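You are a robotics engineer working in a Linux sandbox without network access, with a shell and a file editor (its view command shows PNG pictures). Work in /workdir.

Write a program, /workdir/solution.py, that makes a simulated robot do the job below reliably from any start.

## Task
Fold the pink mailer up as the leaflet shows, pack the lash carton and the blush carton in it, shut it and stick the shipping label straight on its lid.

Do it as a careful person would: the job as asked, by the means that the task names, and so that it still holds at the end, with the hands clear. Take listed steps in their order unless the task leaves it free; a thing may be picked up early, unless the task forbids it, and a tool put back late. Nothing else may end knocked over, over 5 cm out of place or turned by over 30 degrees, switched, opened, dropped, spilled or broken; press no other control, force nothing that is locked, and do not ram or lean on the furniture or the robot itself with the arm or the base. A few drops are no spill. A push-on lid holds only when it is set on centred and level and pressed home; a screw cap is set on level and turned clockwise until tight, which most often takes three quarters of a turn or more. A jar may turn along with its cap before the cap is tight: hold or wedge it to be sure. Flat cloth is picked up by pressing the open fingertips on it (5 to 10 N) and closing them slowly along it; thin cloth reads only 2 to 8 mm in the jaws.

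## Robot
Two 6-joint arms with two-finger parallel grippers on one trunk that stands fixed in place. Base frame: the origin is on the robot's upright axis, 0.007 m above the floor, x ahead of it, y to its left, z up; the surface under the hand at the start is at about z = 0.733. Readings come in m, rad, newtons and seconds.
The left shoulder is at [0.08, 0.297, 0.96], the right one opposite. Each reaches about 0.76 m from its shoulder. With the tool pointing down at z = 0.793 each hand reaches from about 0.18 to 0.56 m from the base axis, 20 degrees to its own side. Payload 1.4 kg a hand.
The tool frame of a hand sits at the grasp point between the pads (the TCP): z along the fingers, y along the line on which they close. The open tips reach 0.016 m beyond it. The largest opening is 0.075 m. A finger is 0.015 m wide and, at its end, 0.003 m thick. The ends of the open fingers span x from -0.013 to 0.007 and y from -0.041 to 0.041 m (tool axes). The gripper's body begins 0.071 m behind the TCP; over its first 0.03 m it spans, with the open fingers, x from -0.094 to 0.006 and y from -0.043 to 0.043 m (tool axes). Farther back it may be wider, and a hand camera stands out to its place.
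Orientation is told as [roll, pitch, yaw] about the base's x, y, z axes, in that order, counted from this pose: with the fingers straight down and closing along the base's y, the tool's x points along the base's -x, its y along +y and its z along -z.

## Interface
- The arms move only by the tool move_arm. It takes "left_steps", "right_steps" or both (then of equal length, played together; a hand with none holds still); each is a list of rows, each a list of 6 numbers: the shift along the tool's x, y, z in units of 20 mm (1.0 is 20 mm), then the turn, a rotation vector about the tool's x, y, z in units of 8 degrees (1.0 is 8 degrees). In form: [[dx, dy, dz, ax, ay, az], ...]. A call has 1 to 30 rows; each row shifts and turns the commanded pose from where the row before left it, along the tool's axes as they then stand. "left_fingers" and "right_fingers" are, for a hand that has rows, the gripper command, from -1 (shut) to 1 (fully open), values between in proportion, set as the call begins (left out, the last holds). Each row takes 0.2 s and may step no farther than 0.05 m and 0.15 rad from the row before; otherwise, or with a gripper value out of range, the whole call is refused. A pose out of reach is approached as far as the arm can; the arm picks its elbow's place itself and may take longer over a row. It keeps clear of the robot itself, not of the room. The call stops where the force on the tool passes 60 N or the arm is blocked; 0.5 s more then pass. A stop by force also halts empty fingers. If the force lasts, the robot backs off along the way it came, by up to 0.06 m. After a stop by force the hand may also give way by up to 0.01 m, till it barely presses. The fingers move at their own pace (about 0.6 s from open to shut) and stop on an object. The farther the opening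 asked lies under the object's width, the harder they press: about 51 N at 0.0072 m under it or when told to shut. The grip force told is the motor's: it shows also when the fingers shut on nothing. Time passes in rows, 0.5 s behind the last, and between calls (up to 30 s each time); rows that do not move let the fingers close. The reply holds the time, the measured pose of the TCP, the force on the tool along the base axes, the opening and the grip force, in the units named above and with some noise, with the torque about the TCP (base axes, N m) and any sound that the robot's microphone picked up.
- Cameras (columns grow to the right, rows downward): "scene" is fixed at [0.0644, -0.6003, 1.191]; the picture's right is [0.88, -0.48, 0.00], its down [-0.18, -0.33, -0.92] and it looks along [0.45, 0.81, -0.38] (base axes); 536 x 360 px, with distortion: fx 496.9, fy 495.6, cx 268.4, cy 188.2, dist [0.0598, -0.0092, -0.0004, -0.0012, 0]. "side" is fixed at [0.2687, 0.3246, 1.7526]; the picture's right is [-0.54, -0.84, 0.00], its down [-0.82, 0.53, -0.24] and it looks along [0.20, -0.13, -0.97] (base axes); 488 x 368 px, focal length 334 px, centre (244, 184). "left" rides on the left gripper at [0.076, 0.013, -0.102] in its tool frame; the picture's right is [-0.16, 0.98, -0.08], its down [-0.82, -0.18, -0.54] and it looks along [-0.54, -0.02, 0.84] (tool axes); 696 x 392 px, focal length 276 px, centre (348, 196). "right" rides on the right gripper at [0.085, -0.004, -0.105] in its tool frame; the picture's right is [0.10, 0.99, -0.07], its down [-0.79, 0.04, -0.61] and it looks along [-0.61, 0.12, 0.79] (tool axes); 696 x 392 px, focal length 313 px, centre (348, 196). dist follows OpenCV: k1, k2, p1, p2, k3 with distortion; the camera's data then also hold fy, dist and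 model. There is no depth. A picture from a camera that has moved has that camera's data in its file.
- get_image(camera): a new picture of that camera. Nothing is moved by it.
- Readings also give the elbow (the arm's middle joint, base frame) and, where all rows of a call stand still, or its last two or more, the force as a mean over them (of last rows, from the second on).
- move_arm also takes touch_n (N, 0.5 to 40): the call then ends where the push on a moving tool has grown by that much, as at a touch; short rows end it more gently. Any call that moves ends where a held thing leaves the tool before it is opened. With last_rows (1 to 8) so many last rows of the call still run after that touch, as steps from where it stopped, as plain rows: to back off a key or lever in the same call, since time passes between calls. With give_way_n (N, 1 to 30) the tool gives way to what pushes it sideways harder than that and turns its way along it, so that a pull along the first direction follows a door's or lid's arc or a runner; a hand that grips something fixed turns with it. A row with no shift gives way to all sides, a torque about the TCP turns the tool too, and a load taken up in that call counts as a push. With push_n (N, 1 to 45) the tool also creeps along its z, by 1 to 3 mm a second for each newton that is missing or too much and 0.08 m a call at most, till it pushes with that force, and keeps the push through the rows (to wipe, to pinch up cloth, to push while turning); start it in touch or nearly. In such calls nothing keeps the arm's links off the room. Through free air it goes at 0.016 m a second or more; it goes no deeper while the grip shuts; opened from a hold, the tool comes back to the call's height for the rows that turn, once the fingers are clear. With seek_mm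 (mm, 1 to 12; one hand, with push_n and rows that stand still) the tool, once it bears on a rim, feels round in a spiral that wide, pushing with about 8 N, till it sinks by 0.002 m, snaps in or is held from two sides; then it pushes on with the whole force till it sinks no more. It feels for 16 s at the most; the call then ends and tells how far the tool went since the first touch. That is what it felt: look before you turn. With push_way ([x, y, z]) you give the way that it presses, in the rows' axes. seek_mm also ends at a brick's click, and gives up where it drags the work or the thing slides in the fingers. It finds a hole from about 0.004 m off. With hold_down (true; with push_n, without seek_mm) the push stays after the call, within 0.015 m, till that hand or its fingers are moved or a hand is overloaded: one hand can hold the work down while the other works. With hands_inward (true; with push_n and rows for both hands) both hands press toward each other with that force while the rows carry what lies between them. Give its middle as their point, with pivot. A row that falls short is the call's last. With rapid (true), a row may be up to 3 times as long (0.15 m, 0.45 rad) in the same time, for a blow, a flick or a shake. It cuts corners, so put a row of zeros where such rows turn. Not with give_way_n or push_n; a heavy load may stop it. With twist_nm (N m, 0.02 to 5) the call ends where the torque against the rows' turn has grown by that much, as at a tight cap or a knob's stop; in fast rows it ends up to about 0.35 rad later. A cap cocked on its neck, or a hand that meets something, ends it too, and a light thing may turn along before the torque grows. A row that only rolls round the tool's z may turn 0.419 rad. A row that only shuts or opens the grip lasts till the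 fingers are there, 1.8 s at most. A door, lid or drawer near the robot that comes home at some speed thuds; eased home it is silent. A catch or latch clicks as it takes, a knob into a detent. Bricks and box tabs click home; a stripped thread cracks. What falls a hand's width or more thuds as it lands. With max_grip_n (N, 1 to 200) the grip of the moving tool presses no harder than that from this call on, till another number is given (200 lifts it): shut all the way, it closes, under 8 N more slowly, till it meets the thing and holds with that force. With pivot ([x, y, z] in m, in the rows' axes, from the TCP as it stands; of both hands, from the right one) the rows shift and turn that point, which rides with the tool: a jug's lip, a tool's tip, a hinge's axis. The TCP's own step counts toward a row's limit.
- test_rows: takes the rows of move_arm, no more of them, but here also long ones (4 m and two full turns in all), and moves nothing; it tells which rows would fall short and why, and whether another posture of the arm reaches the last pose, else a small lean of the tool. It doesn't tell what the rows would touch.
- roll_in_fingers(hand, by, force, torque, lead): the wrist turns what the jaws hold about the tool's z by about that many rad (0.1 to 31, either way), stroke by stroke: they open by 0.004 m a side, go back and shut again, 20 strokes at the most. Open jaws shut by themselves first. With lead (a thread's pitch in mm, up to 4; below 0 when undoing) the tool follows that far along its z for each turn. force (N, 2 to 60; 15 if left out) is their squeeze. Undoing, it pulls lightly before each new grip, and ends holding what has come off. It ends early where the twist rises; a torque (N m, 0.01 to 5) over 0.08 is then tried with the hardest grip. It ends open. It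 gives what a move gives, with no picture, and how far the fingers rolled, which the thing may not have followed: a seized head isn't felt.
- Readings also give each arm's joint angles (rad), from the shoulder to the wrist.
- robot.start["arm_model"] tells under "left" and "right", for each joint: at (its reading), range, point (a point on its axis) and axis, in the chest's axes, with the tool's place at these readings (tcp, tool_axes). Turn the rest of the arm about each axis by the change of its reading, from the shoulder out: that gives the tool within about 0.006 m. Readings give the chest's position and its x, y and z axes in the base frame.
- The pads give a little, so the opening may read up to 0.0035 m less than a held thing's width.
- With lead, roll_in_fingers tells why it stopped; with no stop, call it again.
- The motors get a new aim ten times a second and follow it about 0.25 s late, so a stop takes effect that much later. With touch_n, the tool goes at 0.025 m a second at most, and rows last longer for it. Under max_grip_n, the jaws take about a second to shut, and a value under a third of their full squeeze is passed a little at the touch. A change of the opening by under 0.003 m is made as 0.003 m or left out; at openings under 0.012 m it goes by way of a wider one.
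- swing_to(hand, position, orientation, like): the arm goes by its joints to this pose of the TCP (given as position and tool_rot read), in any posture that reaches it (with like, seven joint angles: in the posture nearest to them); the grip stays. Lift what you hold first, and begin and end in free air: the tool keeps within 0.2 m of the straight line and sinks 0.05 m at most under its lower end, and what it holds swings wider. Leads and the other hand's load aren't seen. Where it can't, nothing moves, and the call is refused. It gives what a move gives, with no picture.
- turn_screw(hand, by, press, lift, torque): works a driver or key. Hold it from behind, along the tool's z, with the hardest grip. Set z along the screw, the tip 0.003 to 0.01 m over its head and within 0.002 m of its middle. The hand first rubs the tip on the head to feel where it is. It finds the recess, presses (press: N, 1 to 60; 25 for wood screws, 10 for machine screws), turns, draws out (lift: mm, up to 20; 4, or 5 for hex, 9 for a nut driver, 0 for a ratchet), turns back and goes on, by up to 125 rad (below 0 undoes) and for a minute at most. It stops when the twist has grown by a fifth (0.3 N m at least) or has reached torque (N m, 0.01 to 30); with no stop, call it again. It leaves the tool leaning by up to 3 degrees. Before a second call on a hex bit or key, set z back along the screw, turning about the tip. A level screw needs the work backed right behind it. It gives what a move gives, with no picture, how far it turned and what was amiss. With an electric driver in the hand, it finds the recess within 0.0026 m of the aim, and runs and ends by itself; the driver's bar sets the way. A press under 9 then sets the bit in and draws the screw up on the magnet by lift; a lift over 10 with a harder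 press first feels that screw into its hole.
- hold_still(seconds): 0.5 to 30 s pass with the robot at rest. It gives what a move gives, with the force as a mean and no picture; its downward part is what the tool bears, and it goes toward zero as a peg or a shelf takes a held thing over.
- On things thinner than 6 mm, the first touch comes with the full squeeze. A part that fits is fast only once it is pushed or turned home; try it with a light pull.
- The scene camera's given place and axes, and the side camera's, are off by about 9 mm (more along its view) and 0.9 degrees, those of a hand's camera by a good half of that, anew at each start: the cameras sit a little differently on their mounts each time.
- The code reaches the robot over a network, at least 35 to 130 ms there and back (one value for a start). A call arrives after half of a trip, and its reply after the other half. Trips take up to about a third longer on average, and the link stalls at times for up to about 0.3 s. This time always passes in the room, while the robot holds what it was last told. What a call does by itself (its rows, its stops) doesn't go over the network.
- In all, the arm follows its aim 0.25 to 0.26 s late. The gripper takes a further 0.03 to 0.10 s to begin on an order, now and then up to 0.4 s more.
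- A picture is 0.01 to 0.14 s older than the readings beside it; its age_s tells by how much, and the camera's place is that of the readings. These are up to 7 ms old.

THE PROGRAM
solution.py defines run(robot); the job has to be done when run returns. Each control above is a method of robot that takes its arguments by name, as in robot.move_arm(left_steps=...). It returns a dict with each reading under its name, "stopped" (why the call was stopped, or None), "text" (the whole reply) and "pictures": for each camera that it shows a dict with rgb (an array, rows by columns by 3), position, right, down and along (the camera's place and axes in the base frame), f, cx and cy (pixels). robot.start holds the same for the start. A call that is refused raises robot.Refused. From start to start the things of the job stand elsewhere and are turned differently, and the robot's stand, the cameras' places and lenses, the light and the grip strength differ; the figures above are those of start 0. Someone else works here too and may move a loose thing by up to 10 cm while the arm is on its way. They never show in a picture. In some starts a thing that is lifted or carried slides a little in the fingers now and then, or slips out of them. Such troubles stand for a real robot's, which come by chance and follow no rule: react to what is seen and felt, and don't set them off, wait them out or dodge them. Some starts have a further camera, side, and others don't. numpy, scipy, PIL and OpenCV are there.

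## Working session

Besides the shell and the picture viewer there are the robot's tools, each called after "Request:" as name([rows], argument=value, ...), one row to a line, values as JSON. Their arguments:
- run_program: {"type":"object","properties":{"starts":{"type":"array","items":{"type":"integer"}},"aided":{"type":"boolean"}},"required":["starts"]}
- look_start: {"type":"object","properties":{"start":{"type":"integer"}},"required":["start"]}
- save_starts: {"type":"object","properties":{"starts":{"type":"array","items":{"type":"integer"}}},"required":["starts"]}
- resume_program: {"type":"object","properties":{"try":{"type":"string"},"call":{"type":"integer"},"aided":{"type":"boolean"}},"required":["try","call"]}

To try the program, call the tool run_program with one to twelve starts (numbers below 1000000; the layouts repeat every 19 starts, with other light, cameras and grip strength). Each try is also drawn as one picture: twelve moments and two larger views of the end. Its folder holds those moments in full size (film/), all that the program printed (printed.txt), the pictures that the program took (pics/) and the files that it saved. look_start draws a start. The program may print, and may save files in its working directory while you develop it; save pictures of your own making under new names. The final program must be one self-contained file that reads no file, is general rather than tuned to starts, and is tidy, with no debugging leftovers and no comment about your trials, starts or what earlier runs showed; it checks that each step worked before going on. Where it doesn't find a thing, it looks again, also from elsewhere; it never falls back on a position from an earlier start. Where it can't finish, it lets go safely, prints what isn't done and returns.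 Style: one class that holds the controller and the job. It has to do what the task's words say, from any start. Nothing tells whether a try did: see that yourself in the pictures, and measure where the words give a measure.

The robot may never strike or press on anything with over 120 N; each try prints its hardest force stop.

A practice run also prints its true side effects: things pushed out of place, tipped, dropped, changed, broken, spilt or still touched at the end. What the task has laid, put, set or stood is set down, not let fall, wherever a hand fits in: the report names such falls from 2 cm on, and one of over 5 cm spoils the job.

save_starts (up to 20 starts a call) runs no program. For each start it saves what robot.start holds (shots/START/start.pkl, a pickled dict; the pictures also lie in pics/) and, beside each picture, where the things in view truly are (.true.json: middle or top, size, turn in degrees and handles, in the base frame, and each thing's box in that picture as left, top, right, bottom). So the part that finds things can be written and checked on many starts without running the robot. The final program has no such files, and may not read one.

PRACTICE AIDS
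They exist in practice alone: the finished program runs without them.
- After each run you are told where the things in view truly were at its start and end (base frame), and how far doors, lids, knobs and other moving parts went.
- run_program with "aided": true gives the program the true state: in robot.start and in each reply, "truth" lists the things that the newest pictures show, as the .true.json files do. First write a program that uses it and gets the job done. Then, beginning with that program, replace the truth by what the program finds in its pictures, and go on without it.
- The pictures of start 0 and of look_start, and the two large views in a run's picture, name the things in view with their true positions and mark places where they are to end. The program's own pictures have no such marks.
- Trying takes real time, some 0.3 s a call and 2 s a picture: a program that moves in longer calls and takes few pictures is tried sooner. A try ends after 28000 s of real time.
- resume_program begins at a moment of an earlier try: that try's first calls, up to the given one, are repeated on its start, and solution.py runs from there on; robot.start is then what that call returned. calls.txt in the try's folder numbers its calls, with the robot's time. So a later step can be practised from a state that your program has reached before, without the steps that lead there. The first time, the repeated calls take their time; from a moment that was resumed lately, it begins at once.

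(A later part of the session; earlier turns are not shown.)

```bash
cd /workdir && python3 - <<'E'
s=open('src/e_fold.py').read()
s=s.replace("((48, 42, 5), (38, 32, 5), (28, 27, 4), (20, 25, 3))","((48, 39, 5), (38, 26, 5), (30, 18, 3), (22, 17, 0))").replace("[astride(22, 10, 2, 2, 0.7)] * 3","[astride(20, 10, -1, 2, 0.7)] * 3").replace("(-72, 190, CARD","(-74, 194, CARD")
open('src/e_fold.py','w').write(s)
E
./m.sh back n=9 | ./f.sh "30|22|soft|p10|p20|p28|free"; sed -i 's/(-74, 194, CARD/(-72, 190, CARD/' src/e_fold.py; ./b.sh 2;  sed -i 's/(-72, 190, CARD/(-74, 194, CARD/' src/e_fold.py; grep -n "116.8\|118\.\|119\." runs/069_start9/calls.txt | cut -c1-80
```

```text
[42 130.1] 30 r[85 -6 18] F[-4 2 4] w30.3  bw=88 fw=84 lfe=16 riw=64 | 
[43 130.8] 22 r[88 -5 17] F[-3 1 3] w23.2  bw=88 fw=84 lfe=16 riw=80 rwt=84 | 
[44 131.9] soft r[96 -5 17] F[-1 -1 0] w8.6 box[ 1 -0 -0] 0 bw=88 fw=84 lfe=16 riw=110 rwt=70 | 
   ! 45 133.0 ['heard: click, click']
[45 133.0] p10 r[96 -3 13] F[ 1 -3 13] w9.0 box[ 1 -0 -0] 0 bw=87 fw=84 lfe=16 riw=100 rwt=81 | 
[46 134.1] p20 r[96 -3 9] F[ 1 -2 21] w8.9 box[ 1 -0 -0] 0 bw=87 fw=83 lfe=16 | R.slider>right_top:18
[47 135.2] p28 r[96 -3 9] F[ 0 -1 29] w8.9 box[ 1 -0 -0] 0 bw=87 fw=83 lfe=16 | R.slider>right_top:27 
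[51 141.9] free r[94 1 11] F[ 0 -0 -0] w8.5 box[-2 3 1] 0 bw=82 fw=83 lfe=16 riw=101 rwt=80 BENT{'l': 6} | R.slider>right_top:4 L.slider>tuck:6 L.fin>tuck:1
   ! 53 145.7 ['heard: click, click']
[77 182.8] 30 l[-84 -5 22] F[ 0 -1 7] w30.3 box[-0 -1 0] 0 bw=84 fw=84 liw=62 | R.slider>right_top:15 R.pad>
[78 183.5] 22 l[-87 -2 21] F[ 1 -1 6] w23.5 box[1 0 0] -1 bw=84 fw=84 liw=75 | R.slider>right_top:16 R.pad>
[79 184.6] soft l[-92 -1 21] F[ 1 -0 2] w12.1 box[1 1 0] -1 bw=84 fw=84 liw=109 lwt=66 | R.slider>right_top:15 R.p
[80 185.7] p10 l[-92 1 15] F[-1 -3 15] w12.2 box[1 1 0] -1 bw=83 fw=84 liw=109 lwt=67 | R.slider>right_top:18 R.pad
[81 186.8] p20 l[-93 1 12] F[-0 -1 21] w11.9 box[1 1 0] -1 bw=83 fw=84 liw=109 lwt=68 | R.slider>right_top:14 R.pad>
[82 187.9] p28 l[-93 1 11] F[-0 -0 29] w11.5 box[ 1 1 -0] -1 bw=83 fw=84 liw=109 lwt=68 | L.slider>left_top:28 R.sli
took 15 s
70:70 116.8 s move_arm
71:71 118.4 s move_arm
72:72 118.5 s get_image
```

Request:
resume_program(try="069_start9", call=72, aided=true)

```text
start 9: the program ran to its end; ended at 178 s after 34 calls; force stops 0; side effects: order box lid is still touched; order box left dust is still touched; order box right back ear is still touched; picture: runs/070_start9/film.png
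truly, at the start (base frame, m): pink mailer middle [0.439, 0.037, 0.74], turned -90.0 degrees; lash carton middle [0.579, 0.375, 0.748], turned 176.0 degrees; pink mailer inside top [0.443, 0.037, 0.742], turned -90.0 degrees; blush carton middle [0.628, 0.262, 0.748], turned -131.0 degrees; shipping label middle [0.562, -0.211, 0.814], turned -124.0 degrees; pink mailer right front ear middle [0.353, -0.083, 0.74], turned to -0.0 degrees (shut 90.0, open 0.0); pink mailer right outer wall middle [0.44, -0.093, 0.74], turned to -0.0 degrees (shut 90.0, open 0.0); pink mailer right wall top middle [0.44, -0.128, 0.74], turned to 0.0 degrees (shut 90.0, open 0.0); pink mailer right inner wall middle [0.44, -0.162, 0.74], turned to 0.0 degrees (shut 90.0, open 0.0); pink mailer front wall middle [0.352, 0.037, 0.74], turned to 0.0 degrees (shut 90.0, open 0.0); pink mailer right back ear middle [0.526, -0.083, 0.74], turned to 0.0 degrees (shut 90.0, open 0.0); pink mailer back wall middle [0.528, 0.037, 0.74], turned to -0.0 degrees (shut 90.0, open 0.0); pink mailer left front ear middle [0.353, 0.157, 0.74], turned to -0.0 degrees (shut 90.0, open 0.0); label feeder middle [0.596, -0.234, 0.776], turned -124.0 degrees; pink mailer left outer wall middle [0.439, 0.167, 0.74], turned to -0.0 degrees (shut 90.0, open 0.0); pink mailer right lid wing middle [0.614, -0.073, 0.74], turned to 0.0 degrees (shut 90.0, open 0.0)
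truly, at the end (base frame, m): pink mailer middle [0.434, 0.185, 0.741], turned -95.0 degrees; lash carton middle [0.579, 0.375, 0.748], turned 176.0 degrees; pink mailer inside top [0.438, 0.185, 0.742], turned -95.0 degrees; blush carton middle [0.628, 0.262, 0.748], turned -131.0 degrees; shipping label middle [0.562, -0.211, 0.814], turned -124.0 degrees; pink mailer left lid wing middle [0.498, 0.29, 0.859], turned to 3.6 degrees (shut 90.0, open 0.0); pink mailer right back ear middle [0.456, 0.086, 0.77], turned to 86.4 degrees (shut 90.0, open 0.0); pink mailer right outer wall middle [0.422, 0.056, 0.741], turned to -0.0 degrees (shut 90.0, open 0.0); pink mailer right front ear middle [0.367, 0.071, 0.771], turned to 2.4 degrees (shut 90.0, open 0.0); pink mailer right wall top middle [0.419, 0.021, 0.743], turned to 29.8 degrees (shut 90.0, open 0.0); pink mailer lid middle [0.489, 0.18, 0.859], turned to -1.8 degrees (shut 90.0, open 0.0); pink mailer right inner wall middle [0.416, -0.008, 0.76], turned to 0.9 degrees (shut 90.0, open 0.0); pink mailer tuck flap middle [0.49, 0.18, 0.941], turned to 0.1 degrees (shut 90.0, open 0.0); pink mailer left back ear middle [0.502, 0.299, 0.771], turned to -1.3 degrees (shut 90.0, open 0.0); pink mailer front wall middle [0.377, 0.19, 0.772], turned to 88.4 degrees (shut 90.0, open 0.0); pink mailer back wall middle [0.49, 0.18, 0.772], turned to 91.5 degrees (shut 90.0, open 0.0)
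truly, parts that move: pink mailer right front ear turns from 90 (shut) to 0 (open) degrees: -0 at the start, -36 to 17.5 on the way, 2.4 at the end; pink mailer right outer wall turns from 90 (shut) to 0 (open) degrees: -0 at the start, -8.7 to 2.7 on the way, -0 at the end; pink mailer right wall top turns from 90 (shut) to 0 (open) degrees: 0 at the start, 0 to 32.8 on the way, 29.8 at the end; pink mailer right inner wall turns from 90 (shut) to 0 (open) degrees: 0 at the start, 0 to 15 on the way, 0.9 at the end; pink mailer front wall turns from 90 (shut) to 0 (open) degrees: 0 at the start, 0 to 151.7 on the way, 88.4 at the end; pink mailer right back ear turns from 90 (shut) to 0 (open) degrees: 0 at the start, 0 to 158.9 on the way, 86.4 at the end; pink mailer back wall turns from 90 (shut) to 0 (open) degrees: -0 at the start, -0 to 94.7 on the way, 91.5 at the end; pink mailer left front ear turns from 90 (shut) to 0 (open) degrees: -0 at the start, -0 to 4.1 on the way, 4.1 at the end
```

```bash
cd /workdir && cat > l.sh <<'E'
#!/bin/bash
# terse log of the last real run; $1 = optional tag filter
cd /workdir; ./last.sh | grep -v "\] seen" | grep -E "\] (${1:-.*}) |Error|!|==|##|UTC" | sed -E 's/ [lr](lw|fe|be)=-?[0-9]\b//g; s/ [lr][bf]e=(8[6-9]|9[0-4])//g' | cut -c1-170
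E
chmod +x l.sh; ./l.sh
```

```text
## runs/070_start9
[73 123.4] at r[135 83 34] F[0 2 0] w0.0 box[ 0 -1 0] -0 bw=86 rfe=-16
[74 127.8] 90 r[91 20 37] F[ 4 -2 1] w0.0 box[-1 -2 1] -1 bw=84 l=3 rbe=100 rfe=-16
[75 129.7] 140 r[68 38 34] F[ 5 -3 2] w0.0 box[-1 -2 1] -1 bw=84 fw=89 l=3 rbe=159 rfe=-16
[76 132.9] off r[127 30 44] F[-1 -0 0] w0.0 box[-1 -2 1] -1 bw=84 l=3 rbe=82 rfe=-16
[78 138.8] at r[130 -81 30] F[ 4 -3 2] w0.0 box[-1 -2 1] -1 bw=84 fw=90 l=3 rbe=82 rfe=-13
[79 141.4] 90 r[ 97 -49 35] F[ 8 -7 5] w0.0 box[2 2 4] 1 tilt2 bw=84 fw=120 l=3 rbe=82 rfe=18 row=-9 rwt=6
[80 143.1] 140 r[ 64 -64 29] F[ 1 -2 1] w0.0 box[-4 3 1] -0 bw=83 fw=120 l=4 rbe=82
[81 144.7] off r[125 -36 40] F[-4 3 -1] w0.0 box[-3 5 1] 1 bw=84 l=4 rbe=82
[84 151.0] upright r[ 73 -96 84] F[ 0 1 -1] w0.0 box[-4 3 1] -1 bw=85 fw=90 l=3 rbe=82
== state 85 rears
[86 153.1] hold l[-73 60 135] F[ 2 -4 11] w2.1 box[-2 -2 2] -1 tilt1 bw=87 fw=90 l=3 rbe=82
[87 157.0] lifted l[-74 62 184] F[-0 2 -1] w2.1 box[ 3 11 29] 0 tilt25 bw=65 rbe=82
[88 158.0] at r[215 -1 6] F[ 2 -2 2] w0.0 box[-2 12 27] 0 tilt25 bw=66 rbe=82
[89 159.8] hold l[-75 64 135] F[-1 3 13] w2.2 box[-4 7 1] 0 tilt1 bw=89 rbe=82 riw=3 row=3 rwt=4
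[91 161.1] down r[196 -13 47] F[ 3 0 -5] w0.0 l[-72 56 135] F[ 1 -3 12] w2.2 box[-3 -2 1] -2 tilt1 bw=90 rbe=82 riw=15 row=3 rwt=33
[92 162.7] up r[ 95 -15 111] F[ 5 -3 -1] w0.0 box[-4 -3 1] -2 bw=90 rbe=82 rwt=30
[93 163.9] open r[118 -18 95] F[-2 1 -1] w63.4 box[-4 -3 1] -2 bw=90 rbe=82 rwt=30
[94 165.0] 55 r[ 91 -24 79] F[0 1 0] w63.4 box[-4 -3 0] -2 fw=88 rbe=82 rwt=30
[95 166.2] 105 r[ 99 -20 38] F[ 1 -1 -0] w58.4 box[-4 -3 1] -2 fw=88 rbe=82 rwt=30
[96 167.3] 48 r[ 87 -22 18] F[ 9 -4 1] w48.4 box[-4 -3 0] -2 fw=88 rbe=82 rwt=30
[97 168.7] 38 r[ 87 -21 11] F[-1 -0 5] w38.4 box[-4 -3 0] -2 bw=90 fw=88 rbe=82 rwt=30
[98 170.0] 30 r[ 85 -16 12] F[-1 1 2] w30.2 box[-4 -3 1] -2 bw=90 fw=88 rbe=82 rwt=30
[99 171.3] 22 r[88 -3 12] F[-2 0 -1] w22.3 box[-3 -2 1] -2 bw=90 fw=88 rbe=82 rwt=30
[100 172.7] soft r[92 1 21] F[ 5 -3 -0] w2.2 box[-4 -3 1] -2 bw=90 fw=88 rwt=30
[101 173.9] p10 r[89 -0 19] F[-0 -3 11] w2.9 box[-4 -3 0] -2 bw=92 fw=88 l=-3 rwt=30
[102 175.1] p20 r[85 -2 14] F[ 3 -5 22] w2.9 box[-4 -3 0] -2 bw=92 fw=88 l=-3 rwt=30
[103 176.3] p28 r[87 -4 8] F[ 0 -4 28] w2.9 box[-4 -3 0] -2 bw=92 fw=88 l=-3 rwt=30
== state 105 rside
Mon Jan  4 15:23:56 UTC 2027
```

```bash
cd /workdir && sed -i 's/way \* (81 + 2 \* way)/way * (76 + 7 * way)/; s/(self.angles\[wall\], 32, 35, -150), (90, 32, 28, -135), (86, 32, 15, -125), (72, 32, 5, -120)/(self.angles[wall], 32, 35, -150), (92, 32, 28, -135), (88, 32, 15, -125), (80, 32, 5, -120)/' src/e_fold.py; sed -i 's/(-74, 194, CARD/(-72, 190, CARD/' src/e_fold.py; ./b.sh 2;  sed -i 's/(-72, 190, CARD/(-74, 194, CARD/' src/e_fold.py
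```

```text
(no output)
```

Request:
resume_program(try="069_start9", call=72, aided=true)

```text
start 9: the program ran to its end; ended at 172 s after 28 calls; force stops 0; side effects: order box lid is still touched; order box left dust is still touched; order box right side is still touched; order box right inner is still touched; picture: runs/071_start9/film.png
truly, at the start (base frame, m): pink mailer middle [0.439, 0.037, 0.74], turned -90.0 degrees; lash carton middle [0.579, 0.375, 0.748], turned 176.0 degrees; pink mailer inside top [0.443, 0.037, 0.742], turned -90.0 degrees; blush carton middle [0.628, 0.262, 0.748], turned -131.0 degrees; shipping label middle [0.562, -0.211, 0.814], turned -124.0 degrees; pink mailer right front ear middle [0.353, -0.083, 0.74], turned to -0.0 degrees (shut 90.0, open 0.0); pink mailer right outer wall middle [0.44, -0.093, 0.74], turned to -0.0 degrees (shut 90.0, open 0.0); pink mailer right wall top middle [0.44, -0.128, 0.74], turned to 0.0 degrees (shut 90.0, open 0.0); pink mailer right inner wall middle [0.44, -0.162, 0.74], turned to 0.0 degrees (shut 90.0, open 0.0); pink mailer front wall middle [0.352, 0.037, 0.74], turned to 0.0 degrees (shut 90.0, open 0.0); pink mailer right back ear middle [0.526, -0.083, 0.74], turned to 0.0 degrees (shut 90.0, open 0.0); pink mailer back wall middle [0.528, 0.037, 0.74], turned to -0.0 degrees (shut 90.0, open 0.0); pink mailer left front ear middle [0.353, 0.157, 0.74], turned to -0.0 degrees (shut 90.0, open 0.0); label feeder middle [0.596, -0.234, 0.776], turned -124.0 degrees; pink mailer left outer wall middle [0.439, 0.167, 0.74], turned to -0.0 degrees (shut 90.0, open 0.0); pink mailer right lid wing middle [0.614, -0.073, 0.74], turned to 0.0 degrees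 (shut 90.0, open 0.0)
truly, at the end (base frame, m): pink mailer middle [0.433, 0.183, 0.741], turned -93.0 degrees; lash carton middle [0.579, 0.375, 0.748], turned 176.0 degrees; pink mailer inside top [0.437, 0.182, 0.742], turned -93.0 degrees; blush carton middle [0.628, 0.262, 0.748], turned -131.0 degrees; shipping label middle [0.562, -0.211, 0.814], turned -124.0 degrees; pink mailer right inner wall middle [0.428, 0.096, 0.775], turned to 91.2 degrees (shut 90.0, open 0.0); pink mailer right front ear middle [0.394, 0.09, 0.772], turned to 89.4 degrees (shut 90.0, open 0.0); pink mailer right outer wall middle [0.427, 0.084, 0.772], turned to 89.1 degrees (shut 90.0, open 0.0); pink mailer left lid wing middle [0.496, 0.289, 0.859], turned to 3.5 degrees (shut 90.0, open 0.0); pink mailer right wall top middle [0.428, 0.087, 0.804], turned to 78.3 degrees (shut 90.0, open 0.0); pink mailer right back ear middle [0.46, 0.086, 0.771], turned to 89.4 degrees (shut 90.0, open 0.0); pink mailer lid middle [0.491, 0.179, 0.859], turned to 0.9 degrees (shut 90.0, open 0.0); pink mailer front wall middle [0.375, 0.186, 0.772], turned to 86.1 degrees (shut 90.0, open 0.0); pink mailer tuck flap middle [0.492, 0.179, 0.941], turned to 0.1 degrees (shut 90.0, open 0.0); pink mailer back wall middle [0.49, 0.179, 0.772], turned to 88.8 degrees (shut 90.0, open 0.0); pink mailer left back ear middle [0.498, 0.299, 0.771], turned to -1.3 degrees (shut 90.0, open 0.0)
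truly, parts that move: pink mailer right front ear turns from 90 (shut) to 0 (open) degrees: -0 at the start, -15.9 to 150.8 on the way, 89.4 at the end; pink mailer right outer wall turns from 90 (shut) to 0 (open) degrees: -0 at the start, -0 to 90.4 on the way, 89.1 at the end; pink mailer right wall top turns from 90 (shut) to 0 (open) degrees: 0 at the start, 0 to 98.7 on the way, 78.3 at the end; pink mailer right inner wall turns from 90 (shut) to 0 (open) degrees: 0 at the start, 0 to 91.2 on the way, 91.2 at the end; pink mailer front wall turns from 90 (shut) to 0 (open) degrees: 0 at the start, 0 to 92.4 on the way, 86.1 at the end; pink mailer right back ear turns from 90 (shut) to 0 (open) degrees: 0 at the start, 0 to 159.7 on the way, 89.4 at the end; pink mailer back wall turns from 90 (shut) to 0 (open) degrees: -0 at the start, -0 to 88.8 on the way, 88.8 at the end; pink mailer left front ear turns from 90 (shut) to 0 (open) degrees: -0 at the start, -0 to -0 on the way, -0 at the end
```

```bash
cd /workdir && ./l.sh | tail -n +6
```

```text
[78 139.0] at r[145 -81 20] F[ 8 -4 5] w0.0 box[-3 -1 0] -1 bw=84 fw=89 l=3 rbe=82
[79 141.7] 90 r[ 89 -28 20] F[ 5 -4 0] w0.0 box[-3 -1 1] -1 fw=92 l=3 rbe=82 rfe=98
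[80 143.2] 140 r[ 63 -43 18] F[ 2 -0 1] w0.0 box[-3 -1 0] -1 bw=82 fw=86 l=5 rbe=82 rfe=151
[81 144.8] off r[129 -31 26] F[-4 4 -1] w0.0 box[-3 -1 1] -1 bw=82 l=5 rbe=82 rfe=77
[84 151.1] upright r[ 73 -96 85] F[-2 1 -1] w0.0 box[-2 1 1] -0 bw=84 fw=90 l=3 rbe=82 rfe=77
== state 85 rears
[86 153.0] hold l[-72 59 134] F[ 2 0 13] w2.1 box[-3 -3 1] -1 bw=86 fw=90 rbe=82 rfe=77
[87 156.9] lifted l[-74 62 183] F[-0 -1 -1] w2.1 box[-1 10 26] -0 tilt25 bw=64 rbe=82 rfe=77
[88 157.9] at r[215 -1 7] F[ 3 -2 0] w0.0 box[-6 11 25] -0 tilt24 bw=66 rbe=82 rfe=77
[89 159.7] hold l[-77 62 135] F[ 1 -2 11] w2.2 box[-6 4 1] -1 bw=89 rbe=82 rfe=77 row=4
[91 161.2] down r[197 -6 54] F[ 2 -1 -3] w0.0 l[-72 57 135] F[-0 1 14] w2.2 box[-1 -1 1] -1 bw=89 rbe=82 rfe=77 riw=12 row=19 rwt=14
[92 162.8] up r[101 -11 110] F[ 8 -3 0] w0.0 box[-1 -1 0] -1 bw=89 riw=6 row=84 rwt=9
[93 163.9] open r[117 -14 102] F[-2 3 1] w63.1 box[-2 -1 0] -1 bw=89 riw=7 row=90 rwt=10
[94 165.0] 55 r[ 93 -15 88] F[1 1 2] w63.1 box[-2 -1 0] -1 fw=83 riw=14 row=90 rwt=40
[95 166.2] 105 r[ 85 -13 57] F[ 3 -2 4] w58.2 box[-2 -1 0] -1 fw=83 riw=30 row=90 rwt=83
[96 167.2] 48 r[ 73 -14 30] F[ 8 -4 3] w48.3 box[-2 -1 0] -1 bw=89 fw=86 riw=43 row=89 rwt=98
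[97 168.6] 38 r[ 79 -15 13] F[-1 0 2] w38.4 box[-2 -1 0] -1 bw=89 fw=86 riw=58 row=90 rwt=99
[98 169.9] 30 r[ 79 -14 11] F[-0 1 2] w29.4 box[-1 -1 1] -1 bw=89 fw=86 riw=63 row=89 rwt=98
   ! 99 171.5 ['stopped in row 1 (right hand): the held thing left the tool; the commanded pose is now the measured one']
send:425 <move:405 <roll_side:802 <<lambda>:917 <experiment:931 RuntimeError('a move fell short (stopped in row 1 (right hand): the held thing left the tool; the commande
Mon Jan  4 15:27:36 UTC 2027
```

```bash
cd /workdir && python3 - <<'E'
s=open('src/b_core.py').read()
a=s.index("    def send("); b=s.index("    def note(")
s=s[:a]+'''    def send(self, stops, options):
        """Turns commanded tool poses into rows and plays them; a call that ends as the jaws' load gives way goes on."""
        rows, served = {hand: [] for hand in stops}, []
        for index, aims in enumerate(zip(*stops.values())):
            steps = [invert(self.aim[hand]) @ aim for hand, aim in zip(stops, aims)]
            count = int(max(max(np.linalg.norm(s[:3, 3]) / 48, np.linalg.norm(to_rotvec(s[:3, :3])) / 0.147)
                            for s in steps)) + 1
            served += [index] * count
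            for hand, aim, step in zip(stops, aims, steps):
                spin = to_rotvec(step[:3, :3]) / count
                rows[hand] += [np.r_[from_rotvec(-i * spin) @ step[:3, 3] / count / 20, spin / (8 * DEG)].tolist()
                               for i in range(count)]
                self.aim[hand] = aim
        for first in range(0, len(served), 30):
            self.note(self.robot.move_arm(**{h + "_steps": r[first:first + 30] for h, r in rows.items()}, **options))
            why = self.reading["stopped"] or ("out of reach" if "out of reach" in self.reading["text"] else None)
            if why:
                self.aim.update({hand: self.read_tool(hand) for hand in stops})
                slip = re.search(r"row (\\d+).*left the tool", why)
                if slip:
                    index = served[first + int(slip[1]) - 1]
                    return self.send({hand: aims[index:] for hand, aims in stops.items()}, options)
                for hand in stops:
                    self.goal[hand], self.trim[hand], self.load[hand] = (self.tip(hand), SLACK), np.zeros(6), SLACK
                raise RuntimeError(f"a move fell short ({why})")

'''+s[b:]
open('src/b_core.py','w').write(s)
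s=open('src/a_head.py').read().replace("import cv2\n","import re\n\nimport cv2\n",1); open('src/a_head.py','w').write(s)
E
sed -i 's/(-74, 194, CARD/(-72, 190, CARD/' src/e_fold.py; ./b.sh 5;  sed -i 's/(-72, 190, CARD/(-74, 194, CARD/' src/e_fold.py
```

```text
(no output)
```

Request:
resume_program(try="071_start9", call=85, aided=true)

```text
start 9: the program ran to its end; ended at 248 s after 62 calls; force stops 0; side effects: none; picture: runs/072_start9/film.png
truly, at the start (base frame, m): pink mailer middle [0.439, 0.037, 0.74], turned -90.0 degrees; lash carton middle [0.579, 0.375, 0.748], turned 176.0 degrees; pink mailer inside top [0.443, 0.037, 0.742], turned -90.0 degrees; blush carton middle [0.628, 0.262, 0.748], turned -131.0 degrees; shipping label middle [0.562, -0.211, 0.814], turned -124.0 degrees; pink mailer right front ear middle [0.353, -0.083, 0.74], turned to -0.0 degrees (shut 90.0, open 0.0); pink mailer right outer wall middle [0.44, -0.093, 0.74], turned to -0.0 degrees (shut 90.0, open 0.0); pink mailer right wall top middle [0.44, -0.128, 0.74], turned to 0.0 degrees (shut 90.0, open 0.0); pink mailer right inner wall middle [0.44, -0.162, 0.74], turned to 0.0 degrees (shut 90.0, open 0.0); pink mailer front wall middle [0.352, 0.037, 0.74], turned to 0.0 degrees (shut 90.0, open 0.0); pink mailer right back ear middle [0.526, -0.083, 0.74], turned to 0.0 degrees (shut 90.0, open 0.0); pink mailer back wall middle [0.528, 0.037, 0.74], turned to -0.0 degrees (shut 90.0, open 0.0); pink mailer left front ear middle [0.353, 0.157, 0.74], turned to -0.0 degrees (shut 90.0, open 0.0); label feeder middle [0.596, -0.234, 0.776], turned -124.0 degrees; pink mailer left outer wall middle [0.439, 0.167, 0.74], turned to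 -0.0 degrees (shut 90.0, open 0.0); pink mailer right lid wing middle [0.614, -0.073, 0.74], turned to 0.0 degrees (shut 90.0, open 0.0)
truly, at the end (base frame, m): pink mailer middle [0.438, 0.006, 0.74], turned -90.0 degrees; lash carton middle [0.579, 0.375, 0.748], turned 176.0 degrees; pink mailer inside top [0.442, 0.006, 0.742], turned -90.0 degrees; blush carton middle [0.628, 0.262, 0.748], turned -131.0 degrees; shipping label middle [0.562, -0.211, 0.814], turned -124.0 degrees; pink mailer left lid wing middle [0.498, 0.116, 0.859], turned to 1.8 degrees (shut 90.0, open 0.0); pink mailer right lid wing middle [0.501, -0.104, 0.859], turned to -1.4 degrees (shut 90.0, open 0.0); pink mailer left wall top middle [0.437, 0.101, 0.804], turned to 78.7 degrees (shut 90.0, open 0.0); pink mailer right wall top middle [0.439, -0.089, 0.804], turned to 80.0 degrees (shut 90.0, open 0.0); pink mailer left outer wall middle [0.437, 0.104, 0.772], turned to 89.7 degrees (shut 90.0, open 0.0); pink mailer left front ear middle [0.405, 0.101, 0.771], turned to 89.5 degrees (shut 90.0, open 0.0); pink mailer left inner wall middle [0.437, 0.097, 0.774], turned to 100.5 degrees (shut 90.0, open 0.0); pink mailer right outer wall middle [0.439, -0.093, 0.772], turned to 89.6 degrees (shut 90.0, open 0.0); pink mailer left back ear middle [0.47, 0.101, 0.771], turned to 89.5 degrees (shut 90.0, open 0.0); pink mailer right front ear middle [0.407, -0.09, 0.771], turned to 89.5 degrees (shut 90.0, open 0.0); pink mailer right inner wall middle [0.439, -0.086, 0.774], turned to 99.3 degrees (shut 90.0, open 0.0)
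truly, parts that move: pink mailer right front ear turns from 90 (shut) to 0 (open) degrees: -0 at the start, -15.9 to 150.8 on the way, 89.5 at the end; pink mailer right outer wall turns from 90 (shut) to 0 (open) degrees: -0 at the start, -0 to 90.4 on the way, 89.6 at the end; pink mailer right wall top turns from 90 (shut) to 0 (open) degrees: 0 at the start, 0 to 98.5 on the way, 80 at the end; pink mailer right inner wall turns from 90 (shut) to 0 (open) degrees: 0 at the start, 0 to 110.5 on the way, 99.3 at the end; pink mailer front wall turns from 90 (shut) to 0 (open) degrees: 0 at the start, 0 to 92.4 on the way, 89 at the end; pink mailer right back ear turns from 90 (shut) to 0 (open) degrees: 0 at the start, 0 to 159.7 on the way, 89.5 at the end; pink mailer back wall turns from 90 (shut) to 0 (open) degrees: -0 at the start, -0 to 89.3 on the way, 88.1 at the end; pink mailer left front ear turns from 90 (shut) to 0 (open) degrees: -0 at the start, -9.1 to 153.1 on the way, 89.5 at the end
```

```bash
cd /workdir && ./l.sh | tail -n +10
```

```text
[95 166.2] 105 r[ 84 -15 58] F[ 3 -3 4] w58.2 box[-2 -2 0] -1 fw=83 riw=29 row=90 rwt=83
[96 167.2] 48 r[ 73 -16 29] F[ 7 -3 2] w48.3 box[-2 -2 0] -1 bw=88 fw=86 riw=44 row=89 rwt=98
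[97 168.5] 38 r[ 78 -16 11] F[-1 1 2] w38.4 box[-2 -2 0] -1 bw=88 fw=86 riw=58 row=90 rwt=98
   ! 98 170.2 ['stopped in row 1 (right hand): the held thing left the tool; the commanded pose is now the measured one']
[99 171.2] 30 r[ 80 -13 11] F[-3 -1 1] w29.0 box[-2 -1 0] -1 bw=88 fw=86 riw=64 row=89 rwt=97
   ! 100 173.3 ['stopped in row 1 (right hand): the held thing left the tool; the commanded pose is now the measured one']
[101 174.3] 22 r[85 -6 13] F[-0 -0 -1] w20.6 box[-2 -0 1] -0 bw=88 fw=86 riw=92 row=89 rwt=78
[102 175.6] soft r[90 -5 12] F[ 3 -3 -1] w9.2 box[-2 1 1] -0 bw=88 fw=86 riw=110 row=90 rwt=70
   ! 103 177.3 ['heard: click, click']
[103 177.3] p10 r[88 -5 13] F[-1 -3 12] w9.2 box[-2 -0 0] 1 bw=89 fw=88 riw=100 row=90 rwt=80
[104 178.5] p20 r[85 -6 14] F[ 1 -5 21] w9.2 box[-2 -0 0] 1 bw=89 fw=88 riw=100 row=90 rwt=80
[105 179.7] p28 r[87 -9 7] F[ 1 -4 28] w9.2 box[-2 -0 0] 1 bw=89 fw=88 riw=100 row=90 rwt=80
== state 107 rside
[109 187.0] free r[92 -5 12] F[-1 0 0] w8.5 box[ 0 -0 1] -0 bw=89 fw=88 riw=100 row=90 rwt=80 BENT{'l': 6}
[111 191.2] hold r[94 -1 9] F[ 1 -3 15] w8.5 box[3 3 0] 1 bw=89 fw=88 riw=100 row=90 rwt=80
== state 112 swap
[113 193.9] at l[-136 84 27] F[ 0 8 -2] w0.0 box[-0 -0 0] -0 fw=88 riw=100 row=90 rwt=80
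[114 198.3] 90 l[-93 20 28] F[-2 0 -2] w0.0 box[-0 -0 1] -0 fw=88 lbe=101 riw=100 row=90 rwt=80
[115 200.1] 140 l[-71 37 26] F[-2 -2 1] w0.0 box[-0 -0 0] -0 bw=89 lbe=153 riw=100 row=90 rwt=80
[116 203.3] off l[-129 30 41] F[ 0 -2 0] w0.0 box[-0 -0 0] -0 lbe=79 riw=100 row=90 rwt=80
[118 209.1] at l[-136 -79 14] F[-0 -2 2] w0.0 box[-0 -0 1] -0 bw=89 fw=88 riw=100 row=90 rwt=80
[119 211.7] 90 l[-93 -29 12] F[-2 -6 4] w0.0 box[-1 1 0] -1 fw=89 lbe=79 lfe=100 riw=100 row=90 rwt=80
[120 213.3] 140 l[-73 -38 10] F[-3 1 1] w0.0 box[0 1 0] -0 bw=89 fw=89 lbe=79 lfe=153 riw=100 row=90 rwt=80
[121 214.9] off l[-128 -33 23] F[ 2 4 -3] w0.0 box[0 1 0] -0 fw=89 lbe=79 lfe=80 riw=100 row=90 rwt=80
== state 123 lears
[124 219.6] lifted r[95 -8 58] F[-0 -0 -2] w8.5 box[ 2 -3 48] -0 tilt2 bw=88 fw=89 riw=100 row=90 rwt=80
[125 220.7] at l[-211 -3  3] F[-1 1 -2] w0.0 box[ 2 -3 48] -0 tilt2 bw=88 fw=89 riw=100 row=90 rwt=80
[126 222.6] hold r[93 -6 9] F[ 3 -5 15] w8.5 box[ 2 -1 0] 0 bw=88 fw=89 liw=3 low=6 lwt=4 riw=100 row=90 rwt=80
[128 223.9] down l[-196 -4 52] F[-2 2 -4] w0.0 r[91 -4 9] F[ 1 -2 17] w8.5 box[-0 -1 0] 0 fw=89 lbe=79 lfe=80 liw=12 low=21 lwt=13 riw=100 row=90 rwt=80
[129 225.5] up l[-101 -13 102] F[-3 -3 -1] w0.0 box[-0 -1 0] 0 liw=5 low=86 lwt=6 riw=100 row=90 rwt=80
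[130 226.7] open l[-118 -12 95] F[-1 1 2] w63.4 box[-0 -1 0] 0 liw=8 low=90 lwt=14 riw=100 row=90 rwt=80
[131 227.7] 55 l[-96 -14 81] F[-4 -4 3] w63.4 box[-0 -1 0] 0 liw=14 low=90 lwt=46 riw=100 row=90 rwt=80
[132 228.9] 105 l[-92 -13 50] F[-0 -0 5] w58.5 box[-0 -1 0] 0 liw=20 low=90 lwt=99 riw=100 row=90 rwt=80
[133 229.9] 48 l[-75 -15 26] F[-3 -2 3] w48.4 box[-0 -1 0] 0 fw=89 liw=42 low=90 lwt=99 riw=100 row=90 rwt=80
[134 231.2] 38 l[-79 -13 13] F[1 0 3] w38.6 box[-0 -1 0] 0 fw=89 liw=53 low=90 lwt=99 riw=100 row=90 rwt=80
[135 232.5] 30 l[-83 -12 11] F[ 0 -1 4] w30.2 box[0 0 0] 0 fw=89 liw=62 low=90 lwt=98 riw=100 row=90 rwt=80
   ! 136 233.9 ['stopped in row 1 (left hand): the held thing left the tool; the commanded pose is now the measured one']
[137 234.9] 22 l[-89 -7 11] F[ 3 3 -3] w20.4 box[0 1 1] -1 fw=89 liw=93 low=89 lwt=77 riw=100 row=90 rwt=80
[138 236.3] soft l[-95 -6 13] F[-1 -3 -2] w8.8 box[0 2 2] -1 tilt1 fw=89 liw=108 low=90 lwt=72 riw=100 row=90 rwt=80
[139 237.5] p10 l[-93 -5 11] F[-0 -3 11] w8.7 box[-1 2 0] -1 fw=89 liw=107 low=90 lwt=73 riw=100 row=90 rwt=80
[140 238.7] p20 l[-91 -5 11] F[-3 -6 24] w8.7 box[-1 2 0] -1 fw=89 liw=106 low=90 lwt=74 riw=100 row=90 rwt=80
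[141 239.9] p28 l[-92 -8 6] F[-1 -7 30] w8.7 box[-1 2 0] -1 fw=89 liw=104 low=90 lwt=76 riw=100 row=90 rwt=80
== state 143 lside
[144 243.6] off l[-97 -26 98] F[-1 0 -1] w39.8 box[ 0 -0 0] -0 liw=101 low=90 lwt=78 riw=100 row=90 rwt=80
[145 245.8] off r[ 93 -26 93] F[-0 3 -2] w40.2 box[-9 3 0] -1 liw=100 low=90 lwt=79 riw=99 row=90 rwt=80
== state 147 tray
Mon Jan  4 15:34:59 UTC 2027
```

View /workdir/runs/072_start9/film.png

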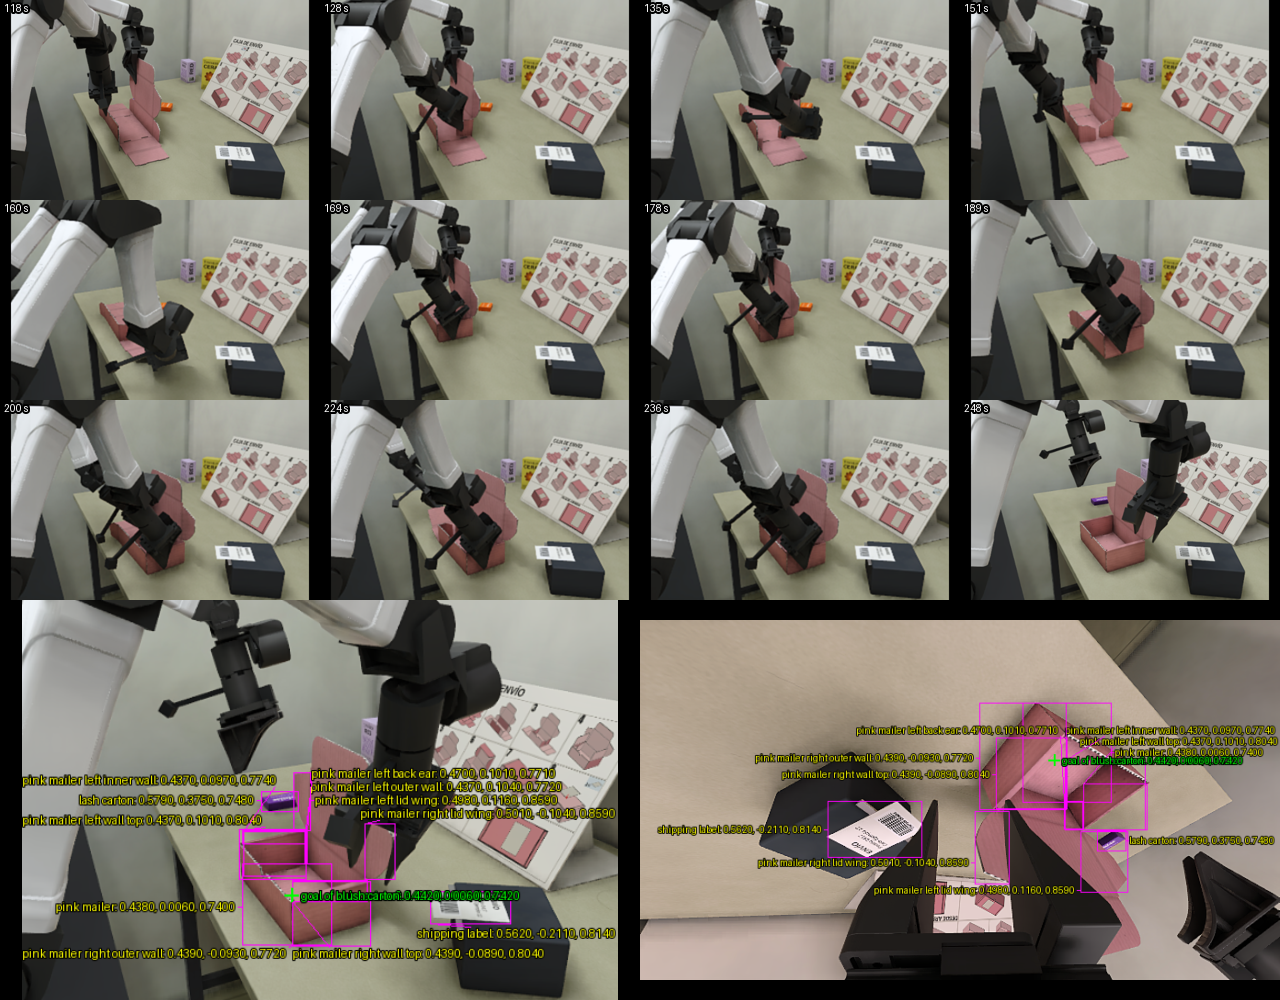

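```bash
cd /workdir
cat > t25.py <<'E'
from opt import *
import sys,opt
def tuck(j,h,t,x,rake,lid=0,cam=-1):
    along=slant(90,-90+rake)
    return j.near(h,(x,260,CARD/2),along,(cam,0,0),on=folded({'back':90,'lid':lid,'tuck':t})['tuck'])
TRAY={k:90 for k in PANELS if k not in('floor','lid','tuck') and 'wing' not in k}
if __name__=='__main__':
  for X,Y in((430,0),(430,80),(470,40),(400,40)):
    B=BX(X,Y,0); j=J(B)
    for rake,cam in((10,-1),(30,-1),(20,1)):
        print(X,Y,rake,cam,[round(arm_joints('left',tuck(j,'left',t,-48,rake,0,cam)[0]@pose(-TIP))[1]/DEG) for t in(0,30,60,90,110,120)],end='')
        show([(B,{'left':tuck(j,'left',t,-48,rake,0,cam),'right':j.on_front_wall('right',90,(0,0,-12),x=-42,lean=30)},{**TRAY,'tuck':t,'left wing':88,'right wing':88},{'left':('tuck',),'right':('front',)}) for t in(0,30,60,90,110)],4)
E
./b.sh 1; python3 t25.py
```

```text
430 0 10 -1 [-10, 50, 51, 0, -38, -47]Traceback (most recent call last):
  File "/workdir/t25.py", line 12, in <module>
    show([(B,{'left':tuck(j,'left',t,-48,rake,0,cam),'right':j.on_front_wall('right',90,(0,0,-12),x=-42,lean=30)},{**TRAY,'tuck':t,'left wing':88,'right wing':88},{'left':('tuck',),'right':('front',)}) for t in(0,30,60,90,110)],4)
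    ~~~~^^^^^^^^^^^^^^^^^^^^^^^^^^^^^^^^^^^^^^^^^^^^^^^^^^^^^^^^^^^^^^^^^^^^^^^^^^^^^^^^^^^^^^^^^^^^^^^^^^^^^^^^^^^^^^^^^^^^^^^^^^^^^^^^^^^^^^^^^^^^^^^^^^^^^^^^^^^^^^^^^^^^^^^^^^^^^^^^^^^^^^^^^^^^^^^^^^^^^^^^^^^^^^^^^^^^^^^^^^^^^^
  File "/workdir/opt.py", line 51, in show
    def show(scenes,n=6): print('  '+', '.join(f'{k} {v:.0f}@{i}' for k,(v,i) in worst(scenes)[:n]))
                                                                                 ~~~~~^^^^^^^^
  File "/workdir/opt.py", line 48, in worst
    for k,v in margins(*s).items():
               ~~~~~~~^^^^
  File "/workdir/opt.py", line 38, in margins
    d,i=pgap(Q[k],B@fr[n]@pose((*(lo+hi)/2,1.35)),np.array((*(hi-lo)/2,1.35))); M[f'{H} {N[k][i]}>{n}']=d
        ~~~~^^^^^^^^^^^^^^^^^^^^^^^^^^^^^^^^^^^^^^^^^^^^^^^^^^^^^^^^^^^^^^^^^^
  File "/workdir/opt.py", line 23, in pgap
    b=np.abs(carry(invert(frame),P))-half; d=np.linalg.norm(np.maximum(b,0),axis=1)+np.minimum(b.max(1),0); i=d.argmin(); return d[i],i
                                                                                                              ~~~~~~~~^^
ValueError: attempt to get argmin of an empty sequence
```

```bash
cd /workdir && sed -i 's/low=Q\[:,2\]<B\[2,3\]+260/low=Q[:,2]<B[2,3]+330/' opt.py && cat > t26.py <<'E'
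from t25 import *
def m(h,T):
    q,m=arm_joints(h,T@pose(-TIP)); d=np.minimum(q-LOW,HIGH-q)
    return '%3.0f/%d'%(m/DEG,d.argmin()+1 if d.min()<=m else 0)+' G'[int(body_gap(arm_frames(h,q))<0)]
if __name__=='__main__':
  for X,Y in((430,0),(430,-80),(430,100),(480,0),(530,0)):
    j=J(BX(X,Y,0))
    for rake,cam in((-20,-1),(0,-1),(30,-1),(0,1),(30,1)):
        print(X,Y,rake,cam,*[m('left',tuck(j,'left',t,-48,rake,0,cam)[0]) for t in(0,15,30,60,80,90,100,110)])
E
python3 t26.py
```

```text
430 0 -20 -1 -43/0  -17/0   10/4   29/5   15/5   12/5  -25/4  -43/4 
430 0 0 -1 -22/0   11/0   39/4   46/5   34/4    5/4  -20/4  -37/4 
430 0 30 -1  13/0   42/4   56/6   38/3   14/4   -8/4  -27/4  -39/4 
430 0 0 1 -11/4   -0/6   -1/6    5/6   19/6   -8/4  -31/4  -47/4 
430 0 30 1  10/6    9/6   10/6   16/6   10/4  -10/4  -26/4  -39/4 
430 -80 -20 -1 -73/0  -49/0  -25/0   18/0   11/5    7/5  -21/4  -33/4 
430 -80 0 -1 -48/0  -17/0   13/0   41/5   29/5   16/4  -10/4  -27/4 
430 -80 30 -1  -4/0   30/0   63/6   51/6   22/4    3/4  -14/4  -27/4 
430 -80 0 1 -20/0   -9/6  -10/6   -3/6   15/6    4/4  -21/4  -38/4 
430 -80 30 1  -1/6   -1/6    1/6   11/6   17/4   -2/4  -17/4  -30/4 
430 100 -20 -1 -22/4    8/4   32/4   34/5   23/5    2/4  -29/4  -49/4 
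430 100 0 -1  -7/4   25/4   49/4   40/3   20/4   -9/4  -33/4  -49/4 
430 100 30 -1  13/4   40/4   44/6   27/3    6/4  -21/4  -41/4  -53/4 
430 100 0 1   3/4   12/6   12/6   15/6   10/4  -20/4  -43/4  -58/4 
430 100 30 1  18/4   24/6   24/6   25/6    8/4  -15/4  -34/4  -47/4 
480 0 -20 -1 -64/0  -35/0   -7/0   31/5   19/5   17/5  -11/4  -29/4 
480 0 0 -1 -44/0   -9/0   26/0   50/5   36/4   10/4  -12/4  -28/4 
480 0 30 -1 -11/0   26/0   53/6   44/6   19/4   -1/4  -18/4  -30/4 
480 0 0 1 -22/0    2/6    2/6    8/6   20/6   -0/4  -22/4  -37/4 
480 0 30 1   9/0   11/6   12/6   18/6   17/4   -1/4  -16/4  -29/4 
530 0 -20 -1 -85/0  -56/0  -25/0   33/0   23/5   22/5    0/4  -16/4 
530 0 0 -1 -66/0  -31/0    6/0   51/6   37/6   16/4   -3/4  -18/4 
530 0 30 -1 -36/0    2/0   41/0   42/6   24/4    6/4   -9/4  -21/4 
530 0 0 1 -46/0   -8/0    5/6   11/6   21/6    7/4  -12/4  -27/4 
530 0 30 1 -17/0   13/6   14/6   19/6   24/4    7/4   -7/4  -19/4 
```

```bash
cd /workdir && cat > t27.py <<'E'
from t25 import *
A=(0,55,110,155)
def point(j,h,keys,b,gap=4):
    lean,heading,camera=(np.interp(b,A,v) for v in zip(*keys)); f=folded({'back':90,'lid':9*np.cos(b*DEG)*(b>0),'left wing':b})['left wing']
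    return j.near(h,carry(f,(-125,169,-gap)),slant(lean,heading),slant(90,camera),f[:3,:3]@[0,0,5])
def make(x):
    K=np.reshape(x,(4,3)); S=[]
    for B in (BX(440,40,0),BX(450,-40,0)):
        j=J(B); h='left'; hold=j.on_front_wall('right',90,x=-50)
        for b in (0,20,40,55,80,110,135,155):
            sp={h:point(j,h,K,b,4 if b else 16)}
            if b>100: sp['right']=hold
            S.append((B,sp,{**TRAY,'lid':9*np.cos(b*DEG)*(b>0),'left wing':b},{'right':('front',),'left':()}))
    return S
m0=opt.margins
opt.margins=lambda *a:{k:v+(18 if k=='l finger>left wing' else 0) for k,v in m0(*a).items() if k[:2]!='r '}
if len(sys.argv)>1:
    x0=eval(sys.argv[1]); show(make(np.ravel(x0))); optimise(make,np.ravel(x0),[8,15,20]*4,iters=12,pop=24)
else:
  for X,Y in((440,0),):
    B=BX(X,Y,0); j=J(B)
    for rake,x,hx,lean in((15,-48,-50,30),(25,-48,-50,30),(25,-55,-50,38)):
        show([(B,{'left':tuck(j,'left',t,x,rake,0,-1),'right':j.on_front_wall('right',90,(0,0,-12),x=hx,lean=lean)},{**TRAY,'tuck':t,'left wing':88,'right wing':88},{'left':('tuck',),'right':('front',)}) for t in(0,30,60,86)],4)
    print(sorted(m0(B,{'right':j.on_front_wall('right',90,(0,0,-12),x=-50)},TRAY,{'right':('front',)}).items(),key=lambda k:k[1])[:3])
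E
python3 t27.py; (timeout 500 python3 t27.py "[55,-15,-90, 55,25,-100, 50,50,-140, 50,60,-160]" > /tmp/a.txt &  timeout 500 python3 t27.py "[55,-15,-90, 45,10,-120, 40,30,-170, 50,50,-180]" > /tmp/b.txt; wait; cat /tmp/a.txt /tmp/b.txt)
```

```text
  l reach -18@0, l greach -10@0, arms slider>slider -5@3, arms finger>j5 16@1
  arms slider>slider -2@3, l reach 5@0, l greach 11@0, ghost slider>slider 28@3
  l reach 5@3, l greach 11@3, arms slider>finger 18@3, l finger>left wing 32@3
[('r finger>right inner', np.float64(9.8853402879054)), ('r finger>right top', np.float64(10.215170233526688)), ('r finger>right front ear', np.float64(13.813546420523549))]
  l reach -36@8, l greach -28@0, ghost finger>j5 13@7, l stiff 14@6, l body 16@0, l finger>left wing 18@0
[53, 6, -115, 56, 7, -78, 45, 34, -159, 47, 37, -177] 15
  l stiff 16@7, l finger>left wing 22@1, l slider>tuck 23@5, l finger>lid 27@7, ghost finger>j5 30@7, arms finger>j5 35@7
  l reach -36@8, l greach -28@0, l finger>tuck 1@12, l stiff 13@7, l body 16@0, l finger>left wing 18@0
[52, 16, -149, 52, 4, -88, 44, 31, -165, 43, 33, -199] 15
  l stiff 18@7, l finger>left wing 22@9, l slider>tuck 23@7, l finger>lid 24@7, ghost finger>j5 34@6, arms slider>j5 35@7
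```

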